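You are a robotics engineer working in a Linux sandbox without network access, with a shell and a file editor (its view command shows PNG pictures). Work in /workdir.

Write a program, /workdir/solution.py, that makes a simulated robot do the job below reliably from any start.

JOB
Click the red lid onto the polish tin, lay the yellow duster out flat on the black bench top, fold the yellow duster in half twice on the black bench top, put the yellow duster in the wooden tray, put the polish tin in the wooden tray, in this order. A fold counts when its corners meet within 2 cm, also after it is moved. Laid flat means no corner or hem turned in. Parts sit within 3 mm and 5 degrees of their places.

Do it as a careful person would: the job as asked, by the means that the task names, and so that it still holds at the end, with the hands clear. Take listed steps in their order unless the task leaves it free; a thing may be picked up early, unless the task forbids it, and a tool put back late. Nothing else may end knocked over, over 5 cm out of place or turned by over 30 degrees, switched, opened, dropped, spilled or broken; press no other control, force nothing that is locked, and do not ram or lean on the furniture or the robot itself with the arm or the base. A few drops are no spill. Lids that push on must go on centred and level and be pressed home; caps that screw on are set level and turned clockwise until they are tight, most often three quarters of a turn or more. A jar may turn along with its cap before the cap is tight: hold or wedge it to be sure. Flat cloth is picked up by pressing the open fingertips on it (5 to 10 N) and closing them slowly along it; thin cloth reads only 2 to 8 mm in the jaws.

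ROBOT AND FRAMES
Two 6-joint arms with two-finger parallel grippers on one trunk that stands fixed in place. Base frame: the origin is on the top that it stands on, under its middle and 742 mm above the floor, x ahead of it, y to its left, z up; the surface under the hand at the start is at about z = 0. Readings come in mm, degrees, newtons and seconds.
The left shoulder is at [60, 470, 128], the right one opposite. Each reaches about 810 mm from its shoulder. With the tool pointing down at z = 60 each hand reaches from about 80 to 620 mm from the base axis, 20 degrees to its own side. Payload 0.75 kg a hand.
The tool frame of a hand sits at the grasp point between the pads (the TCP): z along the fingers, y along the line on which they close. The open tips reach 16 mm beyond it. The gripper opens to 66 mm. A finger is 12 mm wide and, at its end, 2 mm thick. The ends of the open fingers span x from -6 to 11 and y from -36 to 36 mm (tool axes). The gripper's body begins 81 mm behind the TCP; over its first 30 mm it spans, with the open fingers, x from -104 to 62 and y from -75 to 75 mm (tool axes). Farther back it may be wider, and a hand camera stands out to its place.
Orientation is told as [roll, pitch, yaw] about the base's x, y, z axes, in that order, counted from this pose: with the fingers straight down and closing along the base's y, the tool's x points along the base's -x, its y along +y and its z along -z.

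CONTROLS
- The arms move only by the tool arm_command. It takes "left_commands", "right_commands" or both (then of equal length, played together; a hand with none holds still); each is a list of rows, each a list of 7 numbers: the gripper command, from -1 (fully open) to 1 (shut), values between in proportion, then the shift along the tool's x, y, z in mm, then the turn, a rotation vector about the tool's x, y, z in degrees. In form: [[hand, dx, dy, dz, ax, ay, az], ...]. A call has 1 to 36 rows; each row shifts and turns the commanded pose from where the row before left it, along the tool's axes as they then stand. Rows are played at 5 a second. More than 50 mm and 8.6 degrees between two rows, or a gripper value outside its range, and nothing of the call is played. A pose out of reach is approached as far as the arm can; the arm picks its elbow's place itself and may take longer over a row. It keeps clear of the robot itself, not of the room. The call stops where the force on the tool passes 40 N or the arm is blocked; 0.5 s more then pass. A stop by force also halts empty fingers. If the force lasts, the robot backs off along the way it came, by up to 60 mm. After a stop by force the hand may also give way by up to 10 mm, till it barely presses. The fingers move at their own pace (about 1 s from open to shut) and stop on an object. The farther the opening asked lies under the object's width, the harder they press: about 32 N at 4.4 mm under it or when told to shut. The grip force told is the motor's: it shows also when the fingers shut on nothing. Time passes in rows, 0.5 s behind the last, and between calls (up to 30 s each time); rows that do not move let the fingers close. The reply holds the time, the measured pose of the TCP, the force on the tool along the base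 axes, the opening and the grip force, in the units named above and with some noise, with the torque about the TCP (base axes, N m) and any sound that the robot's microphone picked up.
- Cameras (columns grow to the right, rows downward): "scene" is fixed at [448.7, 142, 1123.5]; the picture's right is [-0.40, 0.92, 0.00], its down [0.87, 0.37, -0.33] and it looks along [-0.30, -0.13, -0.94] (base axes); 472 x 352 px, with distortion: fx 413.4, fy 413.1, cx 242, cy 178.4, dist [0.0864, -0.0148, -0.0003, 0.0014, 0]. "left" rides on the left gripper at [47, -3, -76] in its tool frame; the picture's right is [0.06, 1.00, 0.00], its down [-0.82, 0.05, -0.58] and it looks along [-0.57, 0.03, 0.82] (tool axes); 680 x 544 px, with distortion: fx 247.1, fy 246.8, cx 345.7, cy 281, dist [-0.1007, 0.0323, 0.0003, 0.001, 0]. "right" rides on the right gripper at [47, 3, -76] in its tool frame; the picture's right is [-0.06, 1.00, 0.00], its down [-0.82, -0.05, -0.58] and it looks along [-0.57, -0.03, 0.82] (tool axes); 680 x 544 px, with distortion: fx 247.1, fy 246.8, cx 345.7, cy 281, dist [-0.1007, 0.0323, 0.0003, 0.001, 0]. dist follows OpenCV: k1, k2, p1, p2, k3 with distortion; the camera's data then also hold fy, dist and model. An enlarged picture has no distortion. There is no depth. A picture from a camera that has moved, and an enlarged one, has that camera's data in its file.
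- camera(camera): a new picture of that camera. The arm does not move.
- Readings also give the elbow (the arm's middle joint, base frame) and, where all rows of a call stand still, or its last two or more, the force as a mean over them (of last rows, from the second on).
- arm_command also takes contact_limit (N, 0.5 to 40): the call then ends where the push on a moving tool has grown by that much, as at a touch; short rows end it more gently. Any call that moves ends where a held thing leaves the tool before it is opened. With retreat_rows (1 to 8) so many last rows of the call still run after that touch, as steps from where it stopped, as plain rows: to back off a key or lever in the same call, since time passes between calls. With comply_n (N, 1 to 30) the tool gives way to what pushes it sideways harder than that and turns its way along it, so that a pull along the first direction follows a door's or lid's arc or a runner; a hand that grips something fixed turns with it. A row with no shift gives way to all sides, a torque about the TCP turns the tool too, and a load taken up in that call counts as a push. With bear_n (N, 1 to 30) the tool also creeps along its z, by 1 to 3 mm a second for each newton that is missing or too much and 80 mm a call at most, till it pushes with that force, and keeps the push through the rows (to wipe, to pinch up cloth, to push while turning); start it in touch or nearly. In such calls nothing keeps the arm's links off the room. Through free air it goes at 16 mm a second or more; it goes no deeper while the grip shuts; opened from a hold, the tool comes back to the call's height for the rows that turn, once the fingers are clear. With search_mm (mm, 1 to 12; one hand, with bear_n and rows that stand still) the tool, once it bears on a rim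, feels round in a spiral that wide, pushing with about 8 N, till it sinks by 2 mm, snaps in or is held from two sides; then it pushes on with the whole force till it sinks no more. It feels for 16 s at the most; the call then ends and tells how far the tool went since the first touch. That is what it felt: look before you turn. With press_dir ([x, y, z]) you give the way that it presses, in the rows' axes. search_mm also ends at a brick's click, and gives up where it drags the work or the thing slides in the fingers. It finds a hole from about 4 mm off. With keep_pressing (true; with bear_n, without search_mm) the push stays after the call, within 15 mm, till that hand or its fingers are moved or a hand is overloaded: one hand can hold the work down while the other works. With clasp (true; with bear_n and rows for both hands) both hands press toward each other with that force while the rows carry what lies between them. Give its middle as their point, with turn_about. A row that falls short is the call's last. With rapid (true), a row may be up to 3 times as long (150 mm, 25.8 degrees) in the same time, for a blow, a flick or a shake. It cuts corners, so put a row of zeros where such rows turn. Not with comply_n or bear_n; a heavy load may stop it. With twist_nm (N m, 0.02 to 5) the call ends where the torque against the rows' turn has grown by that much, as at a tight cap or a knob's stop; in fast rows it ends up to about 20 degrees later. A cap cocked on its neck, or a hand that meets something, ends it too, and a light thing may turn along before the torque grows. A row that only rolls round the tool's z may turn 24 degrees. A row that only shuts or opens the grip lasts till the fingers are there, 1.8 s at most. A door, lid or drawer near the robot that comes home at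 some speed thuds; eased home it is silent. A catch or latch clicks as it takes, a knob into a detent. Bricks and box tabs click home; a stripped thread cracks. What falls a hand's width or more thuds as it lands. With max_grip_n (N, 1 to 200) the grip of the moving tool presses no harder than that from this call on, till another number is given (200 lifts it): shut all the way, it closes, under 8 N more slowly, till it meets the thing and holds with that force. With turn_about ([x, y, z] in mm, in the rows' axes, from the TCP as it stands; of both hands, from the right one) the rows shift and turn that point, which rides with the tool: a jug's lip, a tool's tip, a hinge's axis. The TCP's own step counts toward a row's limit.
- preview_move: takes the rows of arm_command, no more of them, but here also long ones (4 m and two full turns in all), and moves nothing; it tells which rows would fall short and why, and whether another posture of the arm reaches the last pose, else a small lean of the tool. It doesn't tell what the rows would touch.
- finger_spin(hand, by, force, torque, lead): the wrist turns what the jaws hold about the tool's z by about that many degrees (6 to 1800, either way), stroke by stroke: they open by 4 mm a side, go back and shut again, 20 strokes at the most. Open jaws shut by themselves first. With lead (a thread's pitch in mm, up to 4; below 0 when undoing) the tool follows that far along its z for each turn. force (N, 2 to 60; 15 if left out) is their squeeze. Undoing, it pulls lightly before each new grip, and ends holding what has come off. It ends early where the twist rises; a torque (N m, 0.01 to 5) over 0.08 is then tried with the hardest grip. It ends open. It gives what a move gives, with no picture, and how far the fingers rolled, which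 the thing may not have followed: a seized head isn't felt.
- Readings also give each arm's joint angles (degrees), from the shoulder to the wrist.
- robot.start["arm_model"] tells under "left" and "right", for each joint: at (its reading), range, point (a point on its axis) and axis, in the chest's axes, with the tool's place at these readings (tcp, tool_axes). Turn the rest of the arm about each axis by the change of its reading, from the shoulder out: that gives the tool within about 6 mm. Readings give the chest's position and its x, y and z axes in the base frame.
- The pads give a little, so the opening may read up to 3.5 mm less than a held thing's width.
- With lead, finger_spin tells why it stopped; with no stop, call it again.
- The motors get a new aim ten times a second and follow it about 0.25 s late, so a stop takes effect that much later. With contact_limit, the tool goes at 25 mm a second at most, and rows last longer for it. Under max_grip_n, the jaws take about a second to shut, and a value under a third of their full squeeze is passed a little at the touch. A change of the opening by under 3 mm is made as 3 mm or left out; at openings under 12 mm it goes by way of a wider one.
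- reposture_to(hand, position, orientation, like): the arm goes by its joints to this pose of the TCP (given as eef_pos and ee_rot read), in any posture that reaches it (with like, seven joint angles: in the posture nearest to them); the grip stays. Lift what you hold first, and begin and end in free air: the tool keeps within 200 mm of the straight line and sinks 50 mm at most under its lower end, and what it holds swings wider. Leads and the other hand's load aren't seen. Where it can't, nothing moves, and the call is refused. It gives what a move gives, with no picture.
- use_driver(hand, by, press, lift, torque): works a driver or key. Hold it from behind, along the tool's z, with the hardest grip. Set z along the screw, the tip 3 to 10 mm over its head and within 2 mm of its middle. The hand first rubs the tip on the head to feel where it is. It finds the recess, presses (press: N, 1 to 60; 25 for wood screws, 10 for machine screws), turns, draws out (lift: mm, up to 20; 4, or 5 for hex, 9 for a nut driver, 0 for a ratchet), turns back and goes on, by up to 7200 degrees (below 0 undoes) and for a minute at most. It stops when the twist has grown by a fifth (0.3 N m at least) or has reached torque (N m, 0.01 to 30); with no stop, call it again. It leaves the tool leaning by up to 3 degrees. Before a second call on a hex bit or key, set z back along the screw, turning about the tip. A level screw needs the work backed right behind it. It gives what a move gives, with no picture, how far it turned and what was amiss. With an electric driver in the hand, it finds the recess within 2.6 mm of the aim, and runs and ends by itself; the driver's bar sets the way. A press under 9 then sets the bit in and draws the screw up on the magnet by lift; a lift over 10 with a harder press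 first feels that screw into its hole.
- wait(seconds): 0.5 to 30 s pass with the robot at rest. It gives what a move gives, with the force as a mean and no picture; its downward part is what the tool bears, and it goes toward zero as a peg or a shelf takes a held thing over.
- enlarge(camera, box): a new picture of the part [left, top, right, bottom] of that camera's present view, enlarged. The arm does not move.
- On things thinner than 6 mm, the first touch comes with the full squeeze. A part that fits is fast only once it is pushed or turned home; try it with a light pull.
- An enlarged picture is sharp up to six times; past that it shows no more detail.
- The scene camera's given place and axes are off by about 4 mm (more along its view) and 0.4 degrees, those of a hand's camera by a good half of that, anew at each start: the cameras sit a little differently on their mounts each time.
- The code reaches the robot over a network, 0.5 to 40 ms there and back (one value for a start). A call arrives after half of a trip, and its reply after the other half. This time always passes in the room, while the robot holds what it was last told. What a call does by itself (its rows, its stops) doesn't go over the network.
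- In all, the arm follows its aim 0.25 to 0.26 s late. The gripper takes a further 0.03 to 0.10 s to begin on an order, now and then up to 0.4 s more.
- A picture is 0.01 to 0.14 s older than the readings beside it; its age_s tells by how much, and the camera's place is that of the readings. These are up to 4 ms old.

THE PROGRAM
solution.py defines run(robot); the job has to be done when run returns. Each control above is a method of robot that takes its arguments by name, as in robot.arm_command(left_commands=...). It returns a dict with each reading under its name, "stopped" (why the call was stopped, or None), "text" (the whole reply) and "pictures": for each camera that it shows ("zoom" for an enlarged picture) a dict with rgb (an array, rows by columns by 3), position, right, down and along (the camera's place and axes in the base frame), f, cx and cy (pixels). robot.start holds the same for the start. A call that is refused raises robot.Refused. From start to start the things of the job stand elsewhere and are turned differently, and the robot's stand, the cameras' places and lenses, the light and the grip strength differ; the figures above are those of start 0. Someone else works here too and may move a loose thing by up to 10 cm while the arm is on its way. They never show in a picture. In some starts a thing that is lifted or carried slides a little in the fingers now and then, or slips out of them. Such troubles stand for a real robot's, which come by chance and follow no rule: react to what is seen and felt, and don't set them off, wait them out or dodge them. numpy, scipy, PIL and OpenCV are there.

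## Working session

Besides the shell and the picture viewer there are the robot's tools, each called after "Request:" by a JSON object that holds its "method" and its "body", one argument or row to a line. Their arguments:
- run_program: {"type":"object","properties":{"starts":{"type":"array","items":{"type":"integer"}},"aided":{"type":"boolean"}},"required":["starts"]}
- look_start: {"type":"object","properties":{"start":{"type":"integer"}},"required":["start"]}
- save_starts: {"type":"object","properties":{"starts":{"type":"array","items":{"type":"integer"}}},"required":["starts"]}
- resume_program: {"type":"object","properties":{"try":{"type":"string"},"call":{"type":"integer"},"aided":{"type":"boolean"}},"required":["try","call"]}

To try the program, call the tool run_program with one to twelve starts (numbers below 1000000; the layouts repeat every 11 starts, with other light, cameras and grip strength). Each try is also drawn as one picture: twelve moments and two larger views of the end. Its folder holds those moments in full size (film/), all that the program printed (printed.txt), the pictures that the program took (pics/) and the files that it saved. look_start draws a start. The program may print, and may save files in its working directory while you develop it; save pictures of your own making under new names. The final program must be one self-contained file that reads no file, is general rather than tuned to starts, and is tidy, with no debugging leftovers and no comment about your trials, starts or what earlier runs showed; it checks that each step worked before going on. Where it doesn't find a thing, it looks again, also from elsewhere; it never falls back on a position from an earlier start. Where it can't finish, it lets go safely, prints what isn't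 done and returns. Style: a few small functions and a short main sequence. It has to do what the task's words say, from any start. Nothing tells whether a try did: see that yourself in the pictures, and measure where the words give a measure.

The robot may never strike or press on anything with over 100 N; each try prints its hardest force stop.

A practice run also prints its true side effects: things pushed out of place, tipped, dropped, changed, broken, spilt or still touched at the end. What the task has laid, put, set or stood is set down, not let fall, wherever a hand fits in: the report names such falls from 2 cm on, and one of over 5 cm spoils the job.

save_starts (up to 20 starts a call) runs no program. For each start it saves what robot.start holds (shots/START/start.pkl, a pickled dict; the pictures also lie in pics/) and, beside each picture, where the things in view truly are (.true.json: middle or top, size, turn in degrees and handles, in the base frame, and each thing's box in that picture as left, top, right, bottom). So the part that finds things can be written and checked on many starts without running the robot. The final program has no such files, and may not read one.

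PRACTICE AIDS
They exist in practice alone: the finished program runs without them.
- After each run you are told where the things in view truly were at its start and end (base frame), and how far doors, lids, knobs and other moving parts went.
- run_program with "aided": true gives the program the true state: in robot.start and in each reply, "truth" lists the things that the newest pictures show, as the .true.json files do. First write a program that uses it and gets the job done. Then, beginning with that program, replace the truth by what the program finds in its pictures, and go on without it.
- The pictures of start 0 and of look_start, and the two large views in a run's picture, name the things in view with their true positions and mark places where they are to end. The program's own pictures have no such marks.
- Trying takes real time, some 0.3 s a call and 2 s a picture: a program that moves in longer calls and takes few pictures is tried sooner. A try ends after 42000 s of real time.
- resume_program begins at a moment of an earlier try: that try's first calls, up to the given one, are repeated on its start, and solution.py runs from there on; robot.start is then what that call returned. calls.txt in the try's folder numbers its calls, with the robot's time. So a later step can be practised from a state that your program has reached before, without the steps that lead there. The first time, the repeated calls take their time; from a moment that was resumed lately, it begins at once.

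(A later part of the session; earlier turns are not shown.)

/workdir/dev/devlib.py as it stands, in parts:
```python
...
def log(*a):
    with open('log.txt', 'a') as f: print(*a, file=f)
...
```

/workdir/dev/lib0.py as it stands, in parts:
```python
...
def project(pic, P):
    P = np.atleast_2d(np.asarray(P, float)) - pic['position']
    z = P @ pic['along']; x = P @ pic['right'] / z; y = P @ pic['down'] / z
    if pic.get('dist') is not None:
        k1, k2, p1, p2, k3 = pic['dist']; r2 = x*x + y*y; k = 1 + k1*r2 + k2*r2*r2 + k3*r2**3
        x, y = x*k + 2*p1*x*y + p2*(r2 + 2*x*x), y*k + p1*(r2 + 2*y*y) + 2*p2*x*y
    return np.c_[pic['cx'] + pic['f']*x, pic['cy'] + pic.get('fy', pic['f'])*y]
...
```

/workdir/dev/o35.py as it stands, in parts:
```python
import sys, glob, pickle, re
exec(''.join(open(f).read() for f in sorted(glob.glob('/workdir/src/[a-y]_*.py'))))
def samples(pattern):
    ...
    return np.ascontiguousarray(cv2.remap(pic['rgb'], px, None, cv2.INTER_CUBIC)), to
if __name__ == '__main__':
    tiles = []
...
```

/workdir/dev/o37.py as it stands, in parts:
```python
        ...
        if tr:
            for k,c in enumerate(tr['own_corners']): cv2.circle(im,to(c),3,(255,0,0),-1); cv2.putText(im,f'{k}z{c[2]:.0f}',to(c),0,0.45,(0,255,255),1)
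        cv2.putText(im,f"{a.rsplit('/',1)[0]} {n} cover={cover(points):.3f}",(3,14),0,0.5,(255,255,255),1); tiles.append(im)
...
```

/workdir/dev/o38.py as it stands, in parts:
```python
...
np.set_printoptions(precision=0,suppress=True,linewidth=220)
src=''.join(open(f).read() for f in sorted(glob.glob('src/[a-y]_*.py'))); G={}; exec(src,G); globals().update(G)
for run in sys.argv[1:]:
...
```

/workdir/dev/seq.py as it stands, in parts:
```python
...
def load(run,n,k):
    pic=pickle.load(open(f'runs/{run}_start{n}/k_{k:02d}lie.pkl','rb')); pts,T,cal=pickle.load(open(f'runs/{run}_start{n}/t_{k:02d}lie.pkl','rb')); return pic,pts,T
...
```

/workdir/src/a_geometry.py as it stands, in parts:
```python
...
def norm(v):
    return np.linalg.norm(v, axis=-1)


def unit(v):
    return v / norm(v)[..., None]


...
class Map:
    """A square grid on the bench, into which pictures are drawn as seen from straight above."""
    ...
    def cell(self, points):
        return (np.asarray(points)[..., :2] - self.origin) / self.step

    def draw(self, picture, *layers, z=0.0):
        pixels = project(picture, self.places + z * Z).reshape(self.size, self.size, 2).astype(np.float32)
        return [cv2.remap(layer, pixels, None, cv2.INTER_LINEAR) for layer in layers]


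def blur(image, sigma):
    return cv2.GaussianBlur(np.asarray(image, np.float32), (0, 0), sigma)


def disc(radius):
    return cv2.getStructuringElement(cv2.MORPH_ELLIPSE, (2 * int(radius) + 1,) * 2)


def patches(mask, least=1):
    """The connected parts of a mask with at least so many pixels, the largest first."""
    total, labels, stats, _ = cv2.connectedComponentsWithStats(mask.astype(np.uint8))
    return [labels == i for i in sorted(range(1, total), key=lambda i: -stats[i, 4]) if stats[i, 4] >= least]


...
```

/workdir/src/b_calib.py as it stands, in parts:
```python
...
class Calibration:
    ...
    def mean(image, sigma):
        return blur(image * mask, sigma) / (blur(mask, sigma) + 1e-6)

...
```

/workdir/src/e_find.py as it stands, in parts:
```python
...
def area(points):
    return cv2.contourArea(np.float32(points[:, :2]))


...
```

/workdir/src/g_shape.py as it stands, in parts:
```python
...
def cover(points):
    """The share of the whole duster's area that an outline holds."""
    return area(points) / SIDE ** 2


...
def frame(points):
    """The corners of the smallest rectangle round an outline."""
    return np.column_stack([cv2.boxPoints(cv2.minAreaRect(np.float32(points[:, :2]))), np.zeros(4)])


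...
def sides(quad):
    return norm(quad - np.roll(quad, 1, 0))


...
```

View /tmp/m.png

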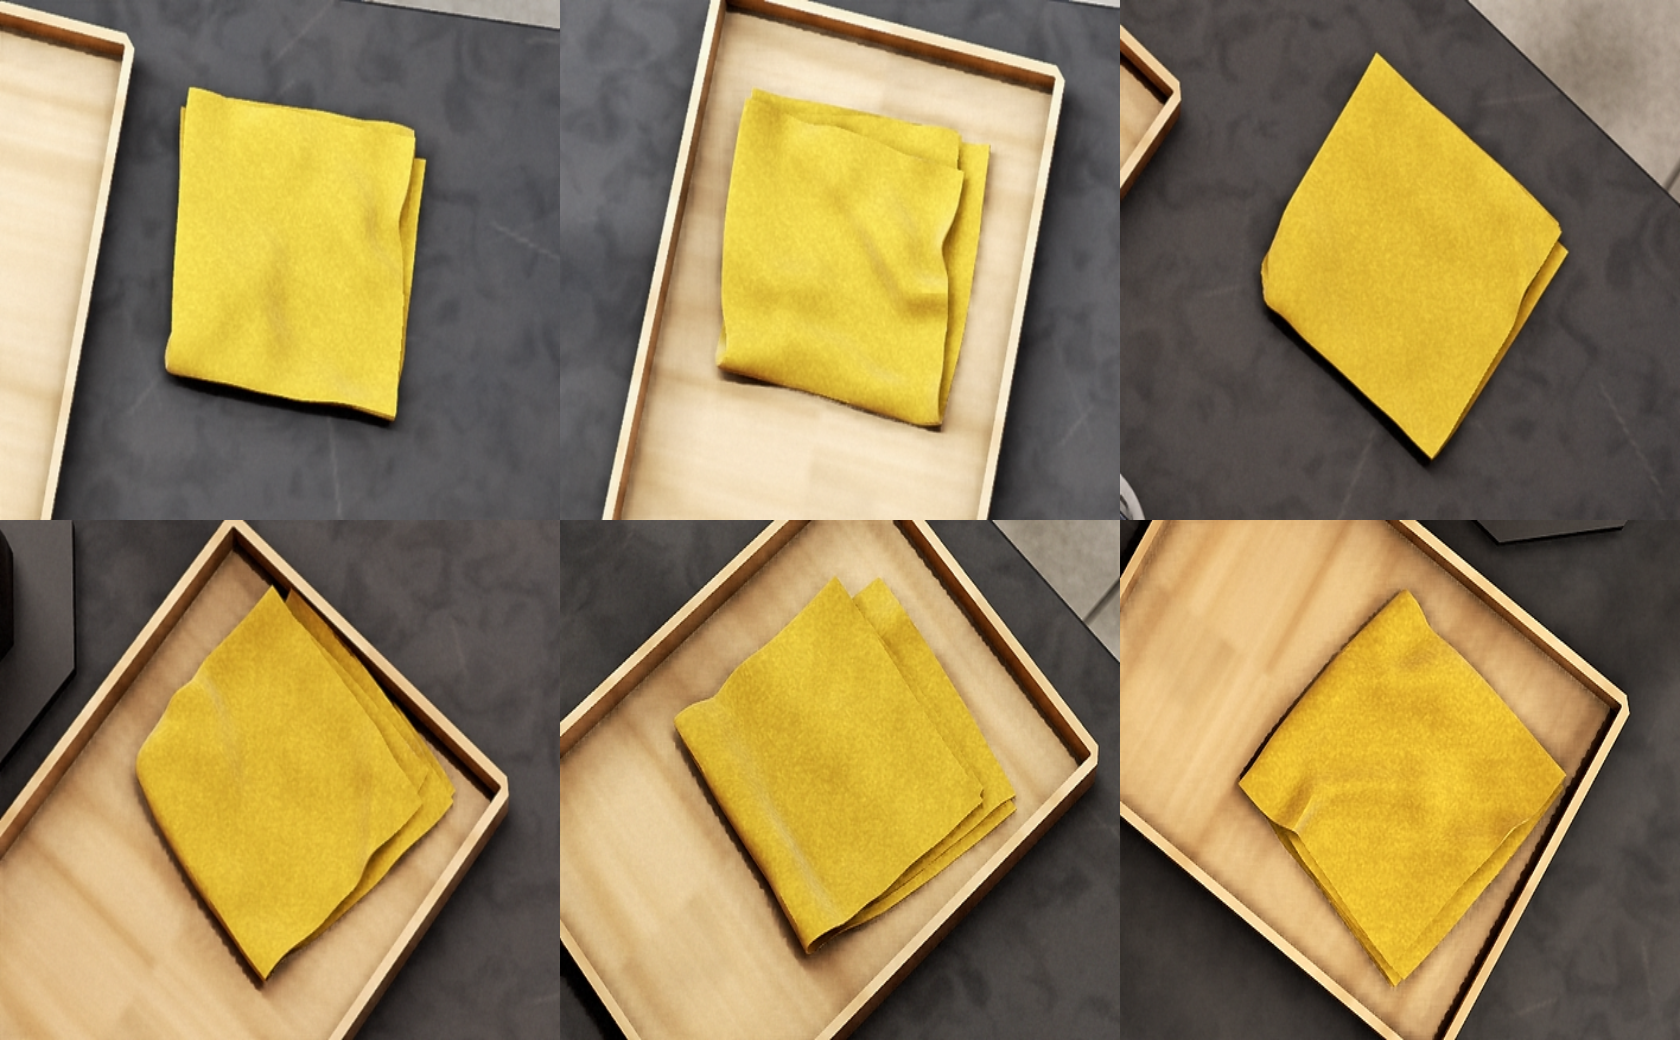

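```bash
cd /workdir; cat > /tmp/c1.py <<'E'
import glob,pickle,re,ast,numpy as np,cv2
src=''.join(open(f).read() for f in sorted(glob.glob('src/[a-y]_*.py'))); exec(src)
T=[]
for d,k in (('049_start204',1),('053_start110',1),('053_start110',3),('049_start201',1),('053_start203',1)):
    row_=[]
    for f in sorted(glob.glob(f'runs/{d}/t_*lie.pkl')):
        pts,tr,cal=pickle.load(open(f,'rb'))
        if cover(pts)<0.955 or tr is None: continue
        pic=pickle.load(open(f.replace('t_','k_').replace('stark_','start_'),'rb')); c=np.array(tr['own_corners'][k],float)
        u,v=project(pic,c)[0]; M=np.array([[7,0,140-7*u],[0,7,140-7*v]]); im=cv2.warpAffine(pic['rgb'][...,::-1],M,(280,280),flags=cv2.INTER_CUBIC)
        cv2.circle(im,(140,140),4,(0,0,255),1); cv2.putText(im,f'{d[-3:]} {f[-9:-7]} c{k} z{c[2]:.0f}',(4,16),0,0.55,(255,255,255),1); row_.append(im)
    row_=(row_[:3]+row_[3:][-3:]+[np.zeros((280,280,3),np.uint8)]*6)[:6]; T.append(np.hstack(row_))
cv2.imwrite('/tmp/m.png',np.vstack(T))
E
python3 /tmp/c1.py
```

```text
(no output)
```

View /tmp/m.png

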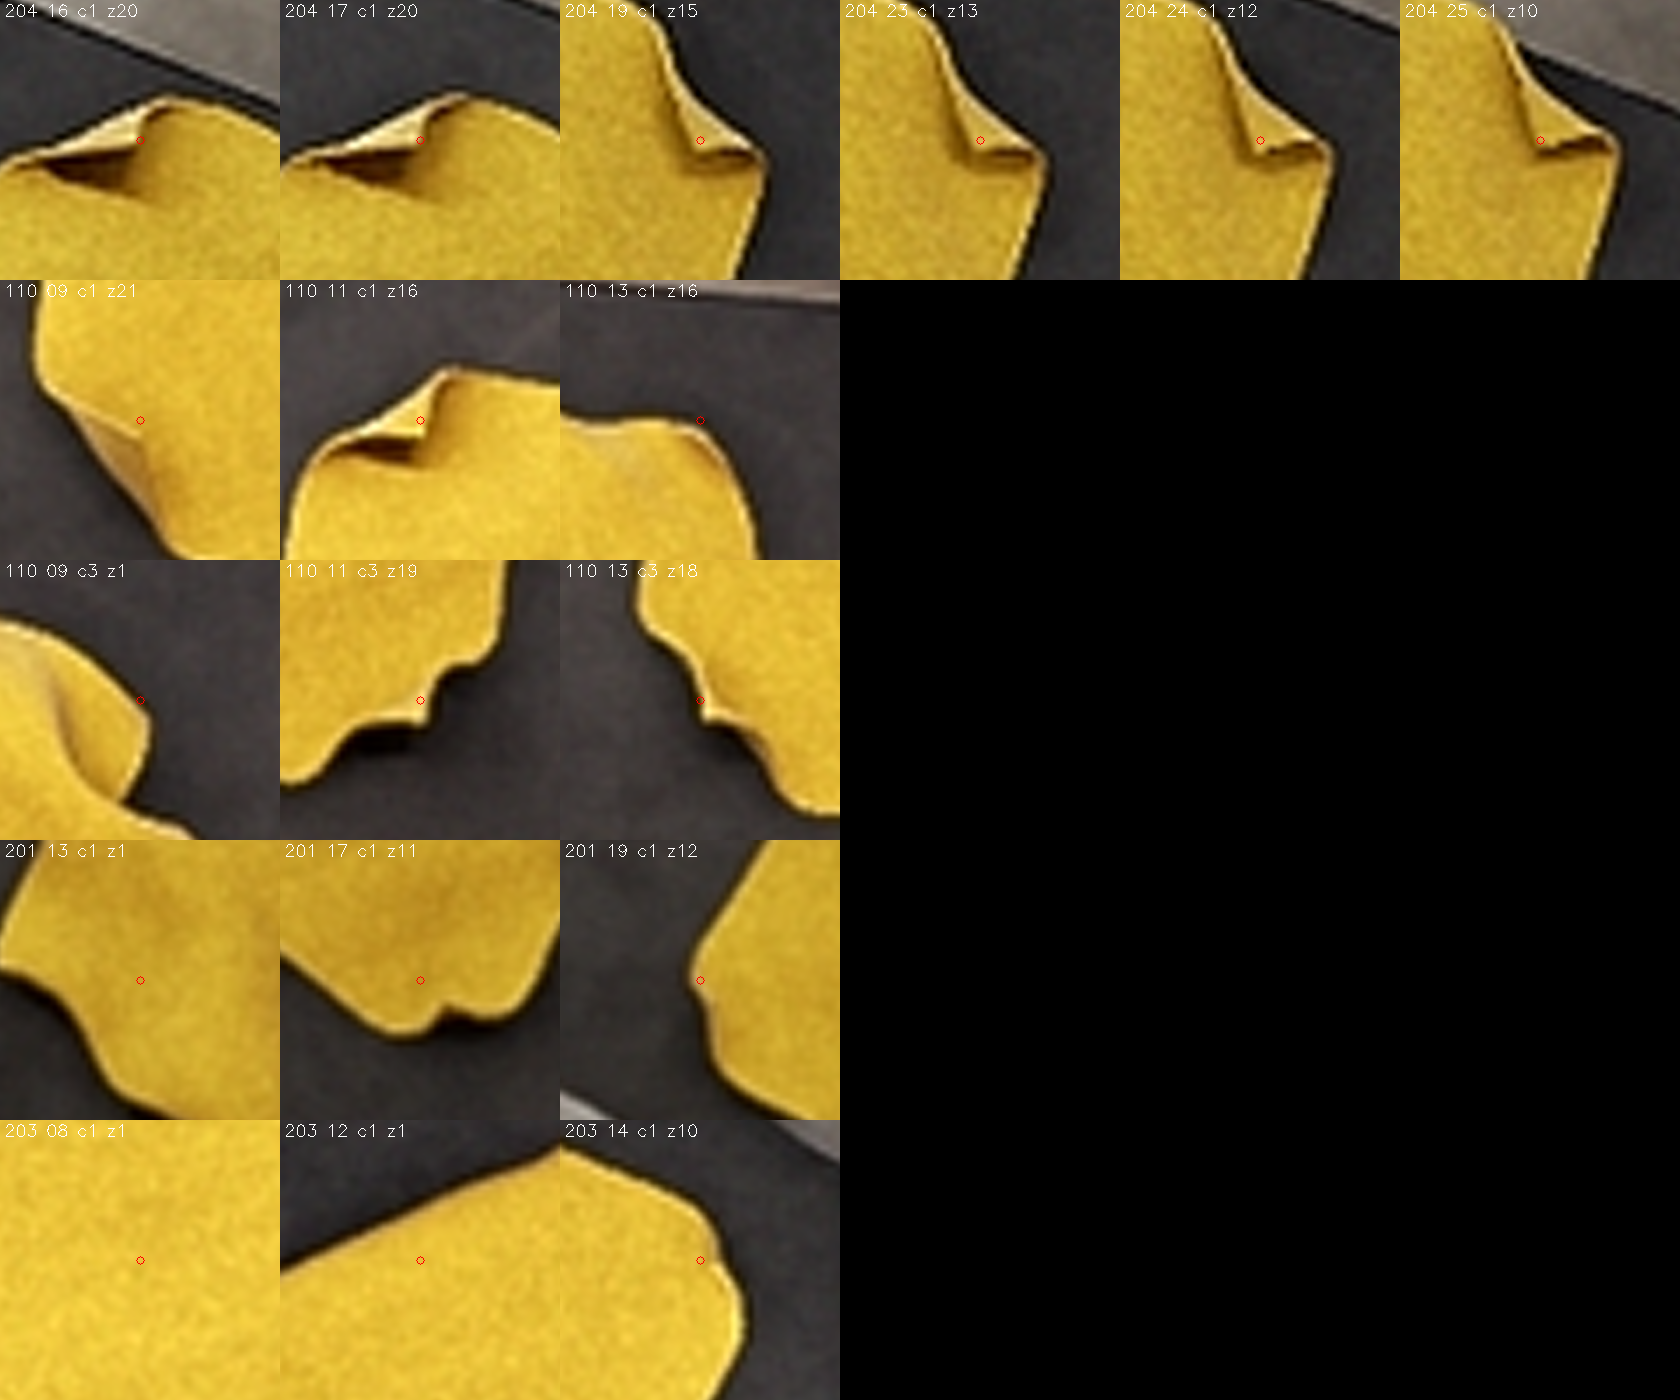

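```bash
cd /workdir; cat /tmp/f1.py 2>/dev/null; cat dev/o35.py; cat > dev/packets.py <<'E'
import glob,pickle,os,numpy as np,cv2
src=''.join(open(f).read() for f in sorted(glob.glob('/workdir/src/[a-y]_*.py'))); exec(src)
def load(runs):
    out=[]
    for d in sorted(x for r in runs for x in glob.glob(f'/workdir/runs/{r}_start*')):
        last=None
        for f in sorted(glob.glob(d+'/t_*lie.pkl')):
            try: pts,tr=pickle.load(open(f,'rb'))[:2]
            except Exception: continue
            if tr is None or not 0.2<cover(pts)<0.3: continue
            C=np.array(tr['own_corners'],float); D=norm(C[:,None]-C).max(); S=np.sort(sides(frame(pts))[:2])
            if D>90 or S[0]<135 or S[1]>200: continue
            if last is not None and np.abs(C-last).max()<3: continue
            last=C; k=os.path.join(d,os.path.basename(f).replace('t_','k_',1))
            if os.path.exists(k): out.append(dict(name=d[-12:].replace('_start','/').strip('/s')+'/'+os.path.basename(f)[2:-7],pts=pts,C=C,D=D,pic=pickle.load(open(k,'rb')),tray=C[:,2].min()>5.5))
    return out
if __name__=='__main__':
    P=load(['04[0-9]','05[0-9]','03[5-9]']); print(len(P)); print([(p['name'],round(p['D'])) for p in P])
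E
python3 dev/packets.py
```

```text
import sys; sys.path.insert(0,'dev')
from o35 import *
rows=[]
for d,f,points,C,s in samples('runs/0[45][0-9]*'):
    if int(d[5:8])<43: continue
    F=np.sort(sides(frame(points))[:2]); hull=cv2.contourArea(cv2.convexHull(np.float32(points[:,:2])))
    sxy=norm(C[:,None,:2]-C[:,:2]).max()
    rows.append((F.sum(),F[0],F[1],cover(points),hull/area(points),F.prod()/area(points),s,sxy,d[5:8],d[14:],f[-9:-7],C[:,2].min()))
for r in sorted(rows): print('%.1f  %.1f %.1f cover %.3f hull %.3f box %.3f  spread %2.0f xy %2.0f %s/%s/%s z%d'%r, '' if r[6]<=20 else '   <<' if r[6]<=25 else '   <<<<')
import sys, glob, pickle, re
exec(''.join(open(f).read() for f in sorted(glob.glob('/workdir/src/[a-y]_*.py'))))
def samples(pattern):
    for d in sorted(glob.glob(pattern)):
        last = None
        for f in sorted(glob.glob(d + '/t_*lie.pkl')):
            points, tr, cal = pickle.load(open(f, 'rb'))
            if tr is None: continue
            C = np.array(tr['own_corners'], float); s = norm(C[:, None] - C).max()
            if s < 80 and 0.2 < cover(points) < 0.31 and (last is None or np.abs(C - last).max() > 2): yield d, f, points, C, s
            last = C
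def top_view(f, middle, half, k=2.0, z=8):
    pic = pickle.load(open(f.replace('/t_', '/k_'), 'rb'))
    n = int(2 * half * k); u = (np.arange(n) - n / 2) / k
    P = np.stack(np.broadcast_arrays(middle[0] - u[:, None], middle[1] - u[None], z), -1)
    px = project(pic, P.reshape(-1, 3)).reshape(n, n, 2).astype(np.float32)
    to = lambda p: (int((middle[1] - p[1]) * k + n / 2), int((middle[0] - p[0]) * k + n / 2))
    return np.ascontiguousarray(cv2.remap(pic['rgb'], px, None, cv2.INTER_CUBIC)), to
if __name__ == '__main__':
    tiles = []
    for d, f, points, C, s in samples(sys.argv[1]):
        im, to = top_view(f, frame(points).mean(0), 100, 1.8)
        for c in C: cv2.circle(im, to(c), 2, (255, 0, 0) if c[2] - C[:, 2].min() < 1.5 else (0, 0, 255), -1)
        cv2.putText(im, f"{d[5:8]}/{d[14:]} {f[-9:-7]} s={s:.0f} sum={sides(frame(points))[:2].sum():.0f}", (3, 14), 0, 0.5, (255, 255, 255), 1)
        tiles.append(im)
    tiles += [0 * tiles[0]] * (-len(tiles) % 5)
    cv2.imwrite('/tmp/m.png', np.vstack([np.hstack(tiles[i:i + 5]) for i in range(0, len(tiles), 5)])[..., ::-1]); print(len(tiles))
133
[('035/3/11', 24), ('035/5/10', 35), ('035/5/11', 35), ('035/5/12', 39), ('037/6/02', 25), ('038/0/12', 16), ('038/0/13', 16), ('038/3/11', 19), ('038/3/12', 17), ('038/3/13', 42), ('038/3/16', 42), ('038/3/18', 42), ('038/3/20', 43), ('038/3/22', 42), ('038/3/24', 42), ('038/3/26', 42), ('038/3/30', 42), ('038/3/32', 42), ('038/3/34', 42), ('038/3/36', 43), ('041/6/08', 12), ('041/6/09', 11), ('041/6/10', 17), ('043/100/10', 32), ('043/101/17', 15), ('043/101/18', 13), ('043/101/19', 19), ('043/102/21', 24), ('043/102/22', 24), ('043/102/23', 24), ('043/103/14', 45), ('043/104/31', 81), ('043/105/12', 13), ('043/105/13', 13), ('043/105/14', 23), ('043/105/17', 77),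 ('043/106/31', 22), ('043/106/32', 21), ('043/106/33', 24), ('043/107/14', 18), ('043/107/15', 18), ('043/107/16', 25), ('043/108/16', 22), ('043/108/17', 21), ('043/108/18', 33), ('043/109/11', 17), ('043/109/12', 18), ('043/109/13', 21), ('043/110/16', 30), ('043/110/18', 77), ('043/110/19', 77), ('043/110/20', 79), ('043/117/22', 16), ('043/117/23', 16), ('043/117/24', 21), ('044/100/22', 58), ('044/100/24', 47), ('044/100/25', 50), ('044/103/19', 44), ('044/103/21', 79), ('044/104/19', 53), ('044/105/26', 15), ('044/105/27', 13), ('044/105/28', 18), ('044/107/27', 45), ('044/107/28', 46), ('044/107/29', 42), ('044/108/36', 37), ('044/110/21', 34), ('044/110/22', 33), ('044/110/23', 32), ('046/100/03', 11), ('046/100/04', 11), ('046/100/05', 25), ('047/100/03', 17), ('047/100/04', 18), ('047/100/05', 29), ('048/100/03', 18), ('048/100/04', 18), ('048/100/05', 20), ('048/100/06', 28), ('048/100/07', 21), ('049/200/11', 12), ('049/200/26', 22), ('049/201/21', 43), ('049/201/22', 51), ('049/201/23', 43), ('049/203/11', 26), ('049/203/12', 61), ('049/203/13', 51), ('049/204/27', 33), ('049/204/28', 40), ('049/204/29', 38), ('049/206/12', 19), ('049/206/13', 32), ('049/206/14', 42), ('049/207/13', 34), ('049/207/14', 54), ('049/207/15', 47), ('049/208/10', 15), ('049/208/23', 30), ('049/209/17', 17), ('049/209/18', 23), ('049/209/19', 28), ('049/210/11', 18), ('049/212/09', 32), ('049/212/10', 27), ('049/212/11', 29), ('050/100/03', 30), ('051/100/03', 23), ('051/100/04', 24), ('051/100/05', 30), ('051/100/06', 31), ('052/100/03', 15), ('052/100/04', 9), ('052/100/05', 68), ('053/103/11', 32), ('053/103/12', 26), ('053/105/12', 16), ('053/105/13', 20), ('053/105/14', 24), ('053/117/11', 17), ('053/117/12', 17), ('053/117/13', 18), ('053/200/11', 22), ('053/200/12', 17), ('053/200/13',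 24), ('053/208/09', 30), ('053/208/10', 43), ('053/210/12', 56), ('053/210/13', 69), ('053/212/10', 13), ('053/212/11', 13)]
```

```bash
cd /workdir; cat > /tmp/r1.py <<'E'
import sys; sys.path.insert(0,'dev')
from packets import *
P=[p for p in load(['04[1-9]','05[0-9]','038']) if sides(frame(p['pts']))[:2].sum()<333 and cover(p['pts'])>0.228]
print(len(P),sum(p['D']<=20.4 for p in P))
def ridge(pic,grid):
    g=grid.draw(pic,np.log(blur(pic['rgb'][...,:2].sum(2),0.3)+10),z=10)[0]
    g=blur(g,1.0)
    return cv2.morphologyEx(g,cv2.MORPH_BLACKHAT,disc(5))
T=[]
for p in sorted(P,key=lambda p:p['D']):
    grid=Map(frame(p['pts']).mean(0),100,0.8); im=np.ascontiguousarray(grid.draw(p['pic'],p['pic']['rgb'],z=10)[0][...,::-1]); r=ridge(p['pic'],grid)
    im[r>0.07]=(255,0,255); im[r>0.14]=(160,0,0)
    for c in p['C']: cv2.circle(im,tuple(np.int32(grid.cell(c))),2,(0,0,255),-1)
    if p['C'][:,1].mean()<frame(p['pts']).mean(0)[1]: im=np.ascontiguousarray(im[::-1])
    S=sides(frame(p['pts']))[:2]
    cv2.putText(im,f"{p['name']} s{p['D']:.0f} {S.sum():.0f} {S.prod()/area(p['pts']):.3f}",(2,12),0,0.42,(255,255,255),1); T.append(im)
T+=[0*T[0]]*(-len(T)%8)
cv2.imwrite('/tmp/m.png',np.vstack([np.hstack(T[i:i+8]) for i in range(0,len(T),8)]))
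E
python3 /tmp/r1.py
```

```text
81 43
```

View /tmp/m.png

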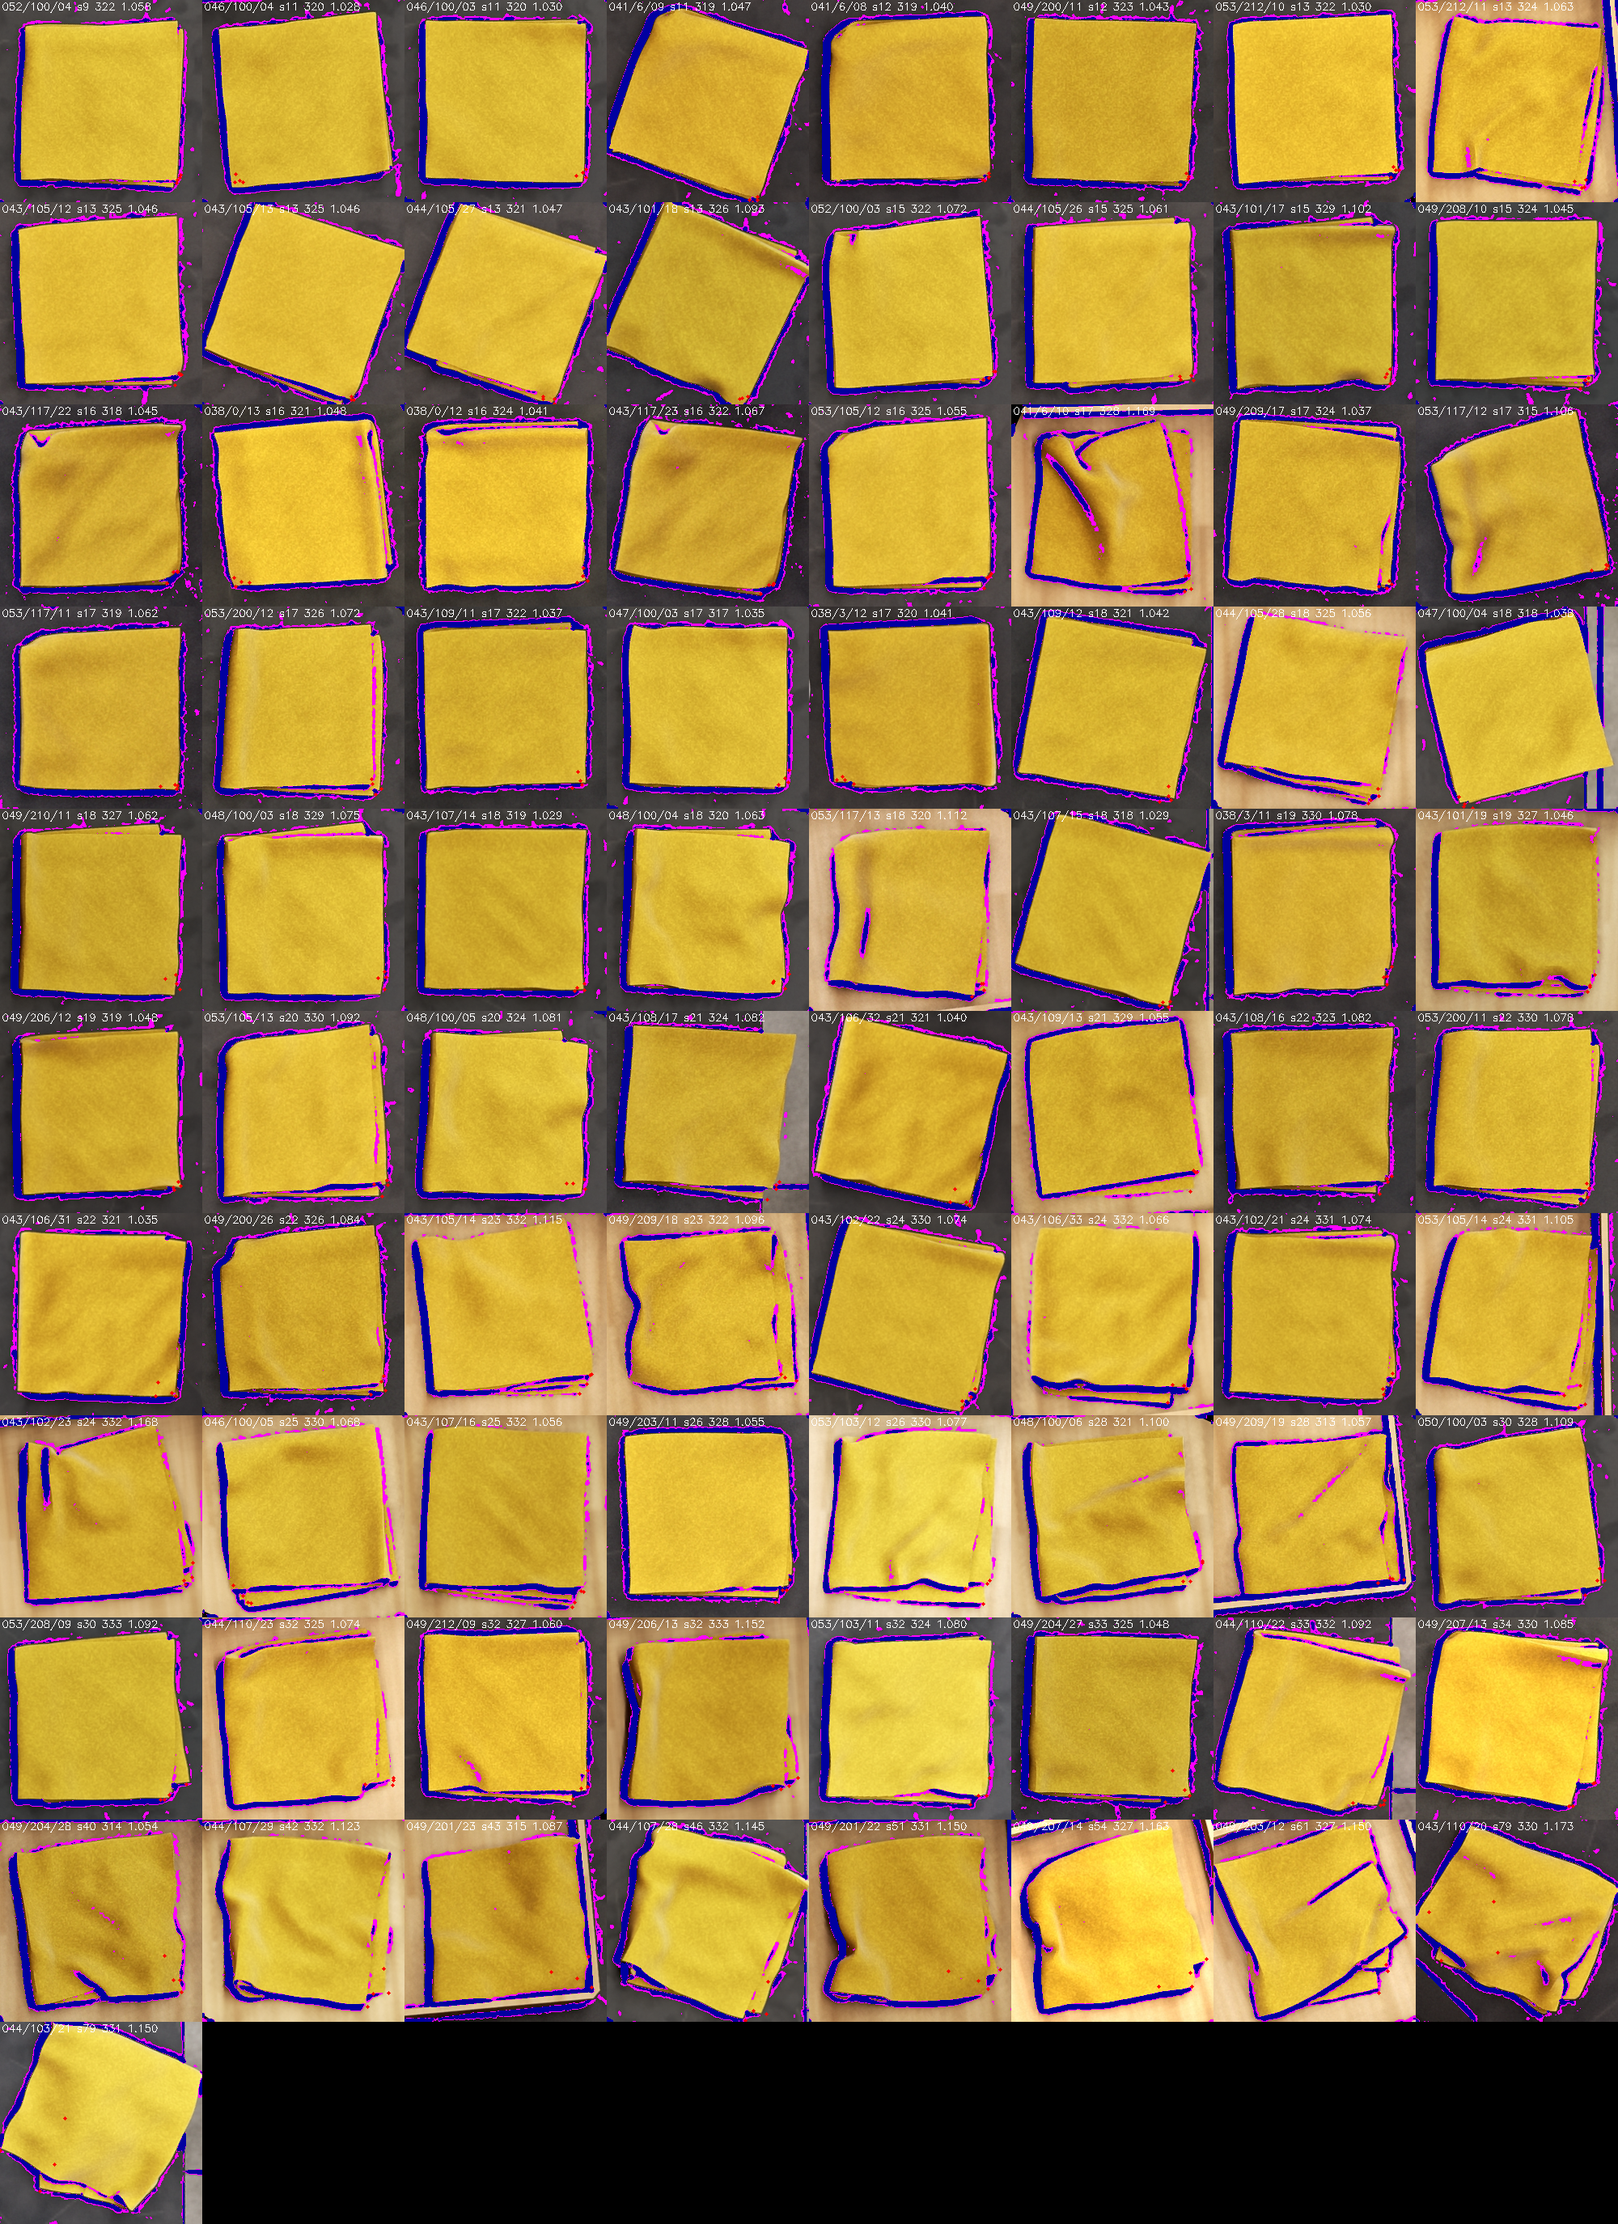

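```bash
cd /workdir; cat > /tmp/r2.py <<'E'
import sys; sys.path.insert(0,'dev')
from packets import *
P=[p for p in load(['04[1-9]','05[0-9]','038']) if sides(frame(p['pts']))[:2].sum()<340 and cover(p['pts'])>0.225]
def feats(p,thr=0.05,reach=55):
    pts=p['pts']; box=frame(pts); k=norm(box[:,:2]-p['C'][:,:2].mean(0)).argmin(); c=box[k]; u,v=unit(box[k-1]-c),unit(box[(k+1)%4]-c)
    grid=Map(c,70,1); g=grid.draw(p['pic'],np.log(np.float32(p['pic']['rgb'][...,:2].sum(2))+10),z=10 if p['tray'] else 6)[0]
    r=cv2.morphologyEx(blur(g,0.9),cv2.MORPH_BLACKHAT,disc(4))
    a,b=(grid.places-c)@u,(grid.places-c)@v; inside=cv2.erode(cv2.fillPoly(np.zeros(g.shape,np.uint8),[np.int32(grid.cell(pts).round())],1),disc(2))>0
    lines=sum(patches((r>thr)&inside,8),np.zeros(g.shape))>0
    # the nearest place to the corner that can be reached from the middle without a line behind it
    near=(a<reach)&(b<reach)&lines; d=np.minimum(a,b)[near]
    deep=np.percentile(d,97) if len(d) else 0
    m=near&(a<b); da=np.percentile(a[m],95) if m.any() else 0
    m=near&(a>=b); db=np.percentile(b[m],95) if m.any() else 0
    oa=np.max([((pts-c)@u)[(abs((pts-c)@v-t)<3)].min() for t in (25,35)]); ob=np.max([((pts-c)@v)[(abs((pts-c)@u-t)<3)].min() for t in (25,35)])
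    S=sides(box)[:2]
    return dict(deep=deep,top=np.hypot(max(da,oa),max(db,ob)),notch=norm(pts-c).min(),sum=S.sum()-314,box=100*(S.prod()/area(pts)-1),lack=max(0,100*(0.25-cover(pts)))*4,diff=abs(S[0]-S[1]))
if __name__=='__main__':
    F=[feats(p) for p in P]; D=np.array([p['D'] for p in P])
    for p,f in sorted(zip(P,F),key=lambda x:x[0]['D']): print(f"{p['name']:12s} {'T' if p['tray'] else ' '} s{p['D']:3.0f}",' '.join(f'{k} {v:5.1f}' for k,v in f.items()))
    good=D<=20.4
    for k in F[0]:
        x=np.array([f[k] for f in F]); print(k,'auc',round((x[good][:,None]<x[~good]).mean(),3))
    pickle.dump((F,D,[p['name'] for p in P]),open('/tmp/F.pkl','wb'))
E
python3 /tmp/r2.py
```

```text
052/100/04     s  9 deep   6.6 top   9.0 notch   4.5 sum   7.7 box   5.8 lack   0.9 diff   6.7
046/100/04     s 11 deep   0.0 top   1.5 notch   3.5 sum   5.7 box   2.8 lack   0.0 diff   0.8
046/100/03     s 11 deep   0.0 top   1.2 notch   3.9 sum   5.7 box   3.0 lack   0.0 diff   2.0
041/6/09       s 11 deep   0.0 top   1.4 notch   6.3 sum   4.7 box   4.7 lack   1.6 diff   1.7
041/6/08       s 12 deep   0.0 top   1.1 notch   5.0 sum   4.8 box   4.0 lack   0.9 diff   3.0
049/200/11     s 12 deep   0.0 top   1.2 notch   7.3 sum   8.9 box   4.3 lack   0.0 diff   1.8
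053/212/10     s 13 deep   5.9 top   5.8 notch   7.1 sum   7.7 box   3.0 lack   0.0 diff   4.4
053/212/11   T s 13 deep  12.2 top  14.2 notch   4.8 sum   9.9 box   6.3 lack   0.0 diff   3.0
043/105/12     s 13 deep   7.4 top   7.1 notch  11.3 sum  10.6 box   4.6 lack   0.0 diff   7.1
043/105/13     s 13 deep   8.9 top   8.8 notch  11.0 sum  11.1 box   4.6 lack   0.0 diff   8.3
044/105/27     s 13 deep  10.7 top  14.8 notch   5.8 sum   7.0 box   4.7 lack   0.2 diff   4.7
043/101/18     s 13 deep   0.0 top   7.1 notch   8.7 sum  12.4 box   9.3 lack   1.2 diff   2.9
052/100/03     s 15 deep   4.0 top   4.0 notch   7.4 sum   8.1 box   7.2 lack   1.9 diff   7.3
044/105/26     s 15 deep  10.3 top  10.4 notch   8.2 sum  10.8 box   6.1 lack   0.0 diff   7.6
043/101/17     s 15 deep   0.0 top   7.6 notch   9.8 sum  15.3 box  10.2 lack   0.2 diff   1.9
049/208/10     s 15 deep   9.9 top  13.3 notch   8.2 sum   9.6 box   4.5 lack   0.0 diff   4.7
043/117/22     s 16 deep   6.0 top   5.8 notch  13.1 sum   4.4 box   4.5 lack   1.7 diff   0.8
038/0/13       s 16 deep   0.0 top   6.2 notch   9.2 sum   7.1 box   4.8 lack   0.2 diff   1.8
038/0/12       s 16 deep   0.0 top   4.4 notch   7.0 sum   9.6 box   4.1 lack   0.0 diff   1.4
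043/117/23     s 16 deep   9.3 top   9.2 notch  14.7 sum   7.9 box   6.7 lack   1.5 diff   3.5
053/105/12     s 16 deep  10.4 top  14.1 notch  11.3 sum  10.6 box   5.5 lack   0.0 diff   8.5
041/6/10     T s 17 deep  11.4 top  14.7 notch   3.7 sum  14.4 box  16.9 lack   6.5 diff   6.7
049/209/17     s 17 deep  38.3 top  40.1 notch   7.6 sum  10.4 box   3.7 lack   0.0 diff   1.0
053/117/12     s 17 deep   0.0 top   1.4 notch   3.0 sum   1.4 box  10.6 lack   8.7 diff   2.6
053/117/11     s 17 deep   0.0 top   1.1 notch   2.7 sum   4.8 box   6.2 lack   2.9 diff   2.6
053/200/12     s 17 deep  10.4 top  13.4 notch   6.5 sum  12.0 box   7.2 lack   0.0 diff  10.9
043/109/11     s 17 deep   0.0 top   4.4 notch   5.8 sum   8.3 box   3.7 lack   0.0 diff   0.2
047/100/03     s 17 deep   0.0 top   1.1 notch   4.3 sum   3.2 box   3.5 lack   1.4 diff   1.2
038/3/12       s 17 deep   0.0 top   3.4 notch  10.1 sum   6.1 box   4.1 lack   0.2 diff   0.2
043/109/12     s 18 deep   0.0 top   5.0 notch   6.2 sum   7.2 box   4.2 lack   0.0 diff   1.2
044/105/28   T s 18 deep  18.0 top  24.7 notch   9.6 sum  10.8 box   5.6 lack   0.0 diff   7.4
047/100/04     s 18 deep   0.0 top   0.8 notch   5.0 sum   4.2 box   3.8 lack   1.1 diff   2.6
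049/210/11     s 18 deep   0.0 top   2.0 notch   5.7 sum  13.5 box   6.2 lack   0.0 diff   8.9
048/100/03     s 18 deep   0.0 top   0.4 notch   4.6 sum  14.6 box   7.5 lack   0.0 diff  10.8
043/107/14     s 18 deep   0.0 top   2.7 notch   3.3 sum   4.8 box   2.9 lack   0.0 diff   1.3
048/100/04     s 18 deep   0.0 top   1.0 notch   5.6 sum   5.6 box   6.3 lack   2.6 diff   5.7
053/117/13   T s 18 deep   9.7 top  12.6 notch   5.8 sum   6.0 box  11.2 lack   6.8 diff  12.9
043/107/15     s 18 deep   0.0 top   2.2 notch   4.1 sum   4.4 box   2.9 lack   0.1 diff   3.4
038/3/11       s 19 deep   0.0 top   8.2 notch  15.0 sum  15.5 box   7.8 lack   0.0 diff   6.3
043/101/19   T s 19 deep  18.8 top  18.8 notch  11.4 sum  13.0 box   4.6 lack   0.0 diff   9.3
049/206/12     s 19 deep   0.0 top   4.2 notch   5.6 sum   5.0 box   4.8 lack   1.5 diff   2.8
053/105/13     s 20 deep  12.1 top  15.8 notch   8.5 sum  16.2 box   9.2 lack   0.0 diff   7.3
048/100/05     s 20 deep   0.0 top   3.5 notch   6.0 sum  10.2 box   8.1 lack   1.4 diff   0.2
043/108/17     s 21 deep  11.5 top  13.7 notch  17.8 sum  10.0 box   8.2 lack   1.6 diff   3.1
043/106/32     s 21 deep   0.0 top   3.1 notch   4.0 sum   7.4 box   4.0 lack   0.0 diff   2.3
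043/109/13   T s 21 deep  17.0 top  23.3 notch   8.7 sum  14.9 box   5.5 lack   0.0 diff   8.0
043/117/24   T s 21 deep  12.0 top  14.8 notch  13.8 sum  17.5 box  23.0 lack   9.4 diff   2.8
043/108/16     s 22 deep  10.6 top  12.9 notch  17.5 sum   9.3 box   8.2 lack   2.0 diff   2.0
053/200/11     s 22 deep  13.6 top  18.5 notch   8.4 sum  16.1 box   7.8 lack   0.0 diff  16.0
043/106/31     s 22 deep   0.0 top   2.9 notch   3.8 sum   7.2 box   3.5 lack   0.0 diff   2.4
049/200/26     s 22 deep  10.2 top  13.7 notch   6.3 sum  12.2 box   8.4 lack   0.5 diff   9.0
043/105/14   T s 23 deep  17.7 top  23.2 notch  13.0 sum  17.8 box  11.5 lack   0.0 diff  13.6
049/209/18   T s 23 deep  42.3 top  45.0 notch   6.7 sum   8.0 box   9.6 lack   4.1 diff   6.5
051/100/03     s 23 deep   0.0 top   0.4 notch   3.8 sum  24.9 box  12.3 lack   0.0 diff  14.6
043/102/22     s 24 deep   5.1 top   5.0 notch  11.7 sum  16.4 box   7.4 lack   0.0 diff   2.0
043/106/33   T s 24 deep  17.4 top  22.9 notch  14.8 sum  18.2 box   6.6 lack   0.0 diff  15.0
043/102/21     s 24 deep   7.2 top   6.9 notch  11.8 sum  17.4 box   7.4 lack   0.0 diff   3.5
053/105/14   T s 24 deep  20.6 top  27.1 notch   7.1 sum  17.3 box  10.5 lack   0.0 diff  11.1
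053/200/13   T s 24 deep  19.8 top  27.0 notch   9.3 sum  22.0 box   9.2 lack   0.0 diff  15.7
051/100/04     s 24 deep   0.0 top   0.2 notch   3.4 sum  24.3 box  14.8 lack   0.0 diff  15.6
043/102/23   T s 24 deep  10.3 top  11.6 notch   8.5 sum  18.2 box  16.8 lack   4.2 diff   3.5
046/100/05   T s 25 deep  20.3 top  27.2 notch  11.3 sum  15.8 box   6.8 lack   0.0 diff   0.4
043/107/16   T s 25 deep  20.4 top  26.1 notch  12.5 sum  17.6 box   5.6 lack   0.0 diff  17.3
049/203/11     s 26 deep  11.3 top  11.2 notch  13.2 sum  14.2 box   5.5 lack   0.0 diff   4.0
053/103/12   T s 26 deep  19.1 top  26.6 notch   6.6 sum  16.3 box   7.7 lack   0.0 diff   6.3
049/212/10   T s 27 deep  43.3 top  43.3 notch   7.0 sum   0.9 box  10.7 lack   9.2 diff   9.5
048/100/06   T s 28 deep  17.7 top  24.2 notch  15.6 sum   6.6 box  10.0 lack   5.3 diff   1.0
049/209/19   T s 28 deep  40.3 top  41.5 notch   3.7 sum  -1.2 box   5.7 lack   6.2 diff  10.9
050/100/03     s 30 deep   9.1 top   9.0 notch  12.4 sum  14.1 box  10.9 lack   1.6 diff   6.8
053/208/09     s 30 deep  16.3 top  21.9 notch  15.0 sum  18.8 box   9.2 lack   0.0 diff   8.1
044/110/23   T s 32 deep  13.2 top  18.1 notch  10.2 sum  10.6 box   7.4 lack   0.5 diff   4.2
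049/212/09     s 32 deep  10.3 top  12.4 notch  11.1 sum  13.3 box   6.0 lack   0.0 diff   4.0
049/206/13   T s 32 deep  13.0 top  17.6 notch  16.4 sum  18.6 box  15.2 lack   2.6 diff   2.4
053/103/11     s 32 deep  12.7 top  12.0 notch  11.7 sum  10.1 box   8.0 lack   1.4 diff   5.6
049/204/27     s 33 deep   6.2 top   6.8 notch   8.1 sum  10.8 box   4.8 lack   0.0 diff   0.9
043/108/18   T s 33 deep  26.2 top  35.8 notch  17.7 sum  21.1 box  15.6 lack   2.1 diff  25.4
044/110/22     s 33 deep  13.0 top  16.3 notch  14.8 sum  18.4 box   9.2 lack   0.0 diff   5.6
044/110/21     s 34 deep  14.9 top  17.2 notch  15.7 sum  20.5 box   8.5 lack   0.0 diff   7.4
049/207/13     s 34 deep  14.4 top  14.3 notch  20.6 sum  16.2 box   8.5 lack   0.0 diff   7.1
044/108/36     s 37 deep  30.1 top  41.4 notch   6.5 sum  22.7 box   8.6 lack   0.0 diff  18.7
049/204/28   T s 40 deep   0.0 top   4.6 notch   7.5 sum   0.4 box   5.4 lack   4.9 diff   2.4
038/3/24     T s 42 deep  27.0 top  37.1 notch  18.0 sum  25.5 box  13.3 lack   0.0 diff   3.1
038/3/13     T s 42 deep  25.9 top  35.4 notch  15.5 sum  21.2 box  13.3 lack   0.0 diff   5.3
038/3/18     T s 42 deep  26.8 top  36.7 notch  17.5 sum  25.4 box  13.8 lack   0.0 diff   3.4
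038/3/30     T s 42 deep  26.8 top  36.9 notch  18.1 sum  25.3 box  14.1 lack   0.0 diff   2.9
044/107/29   T s 42 deep  16.5 top  22.9 notch  15.1 sum  17.8 box  12.3 lack   0.6 diff   5.2
038/3/22     T s 42 deep  26.8 top  36.8 notch  17.7 sum  25.4 box  14.7 lack   0.0 diff   3.7
038/3/16     T s 42 deep  26.9 top  37.1 notch  17.5 sum  25.6 box  14.1 lack   0.0 diff   3.4
038/3/26     T s 42 deep  26.6 top  36.7 notch  18.2 sum  25.4 box  14.1 lack   0.0 diff   2.9
038/3/32     T s 42 deep  26.7 top  36.4 notch  17.9 sum  25.4 box  11.9 lack   0.0 diff   3.4
049/201/23   T s 43 deep   6.2 top   8.3 notch   8.5 sum   0.6 box   8.7 lack   7.7 diff   2.7
038/3/20     T s 43 deep  27.0 top  37.0 notch  17.7 sum  25.4 box  14.7 lack   0.0 diff   3.8
053/208/10   T s 43 deep  26.5 top  35.1 notch  16.4 sum  25.8 box  12.5 lack   0.0 diff   5.0
043/103/14     s 45 deep  23.2 top  31.2 notch  14.1 sum  25.0 box   9.3 lack   0.0 diff  22.6
044/107/27     s 45 deep  19.4 top  26.5 notch  14.9 sum  20.5 box  16.2 lack   2.4 diff   2.6
044/107/28     s 46 deep  17.7 top  17.5 notch  13.7 sum  18.3 box  14.5 lack   2.2 diff   1.1
044/100/24     s 47 deep  34.7 top  42.5 notch  18.8 sum  21.1 box  10.0 lack   0.0 diff   3.9
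049/201/22   T s 51 deep   9.4 top  10.0 notch  15.3 sum  16.8 box  15.0 lack   3.5 diff   2.0
049/207/14   T s 54 deep   0.0 top   0.9 notch  17.4 sum  13.5 box  16.3 lack   6.5 diff   6.5
049/203/12   T s 61 deep  33.5 top  46.4 notch  31.6 sum  13.4 box  15.0 lack   5.5 diff   2.3
053/210/13   T s 69 deep   7.5 top  11.9 notch  12.9 sum  19.2 box  12.4 lack   0.0 diff  15.5
043/110/20     s 79 deep  18.2 top  20.2 notch  25.3 sum  15.6 box  17.3 lack   7.0 diff  33.1
044/103/21     s 79 deep  14.1 top  18.6 notch  21.3 sum  16.8 box  15.0 lack   3.5 diff   6.4
deep auc 0.813
top auc 0.824
notch auc 0.824
sum auc 0.85
box auc 0.852
lack auc 0.368
diff auc 0.629
```

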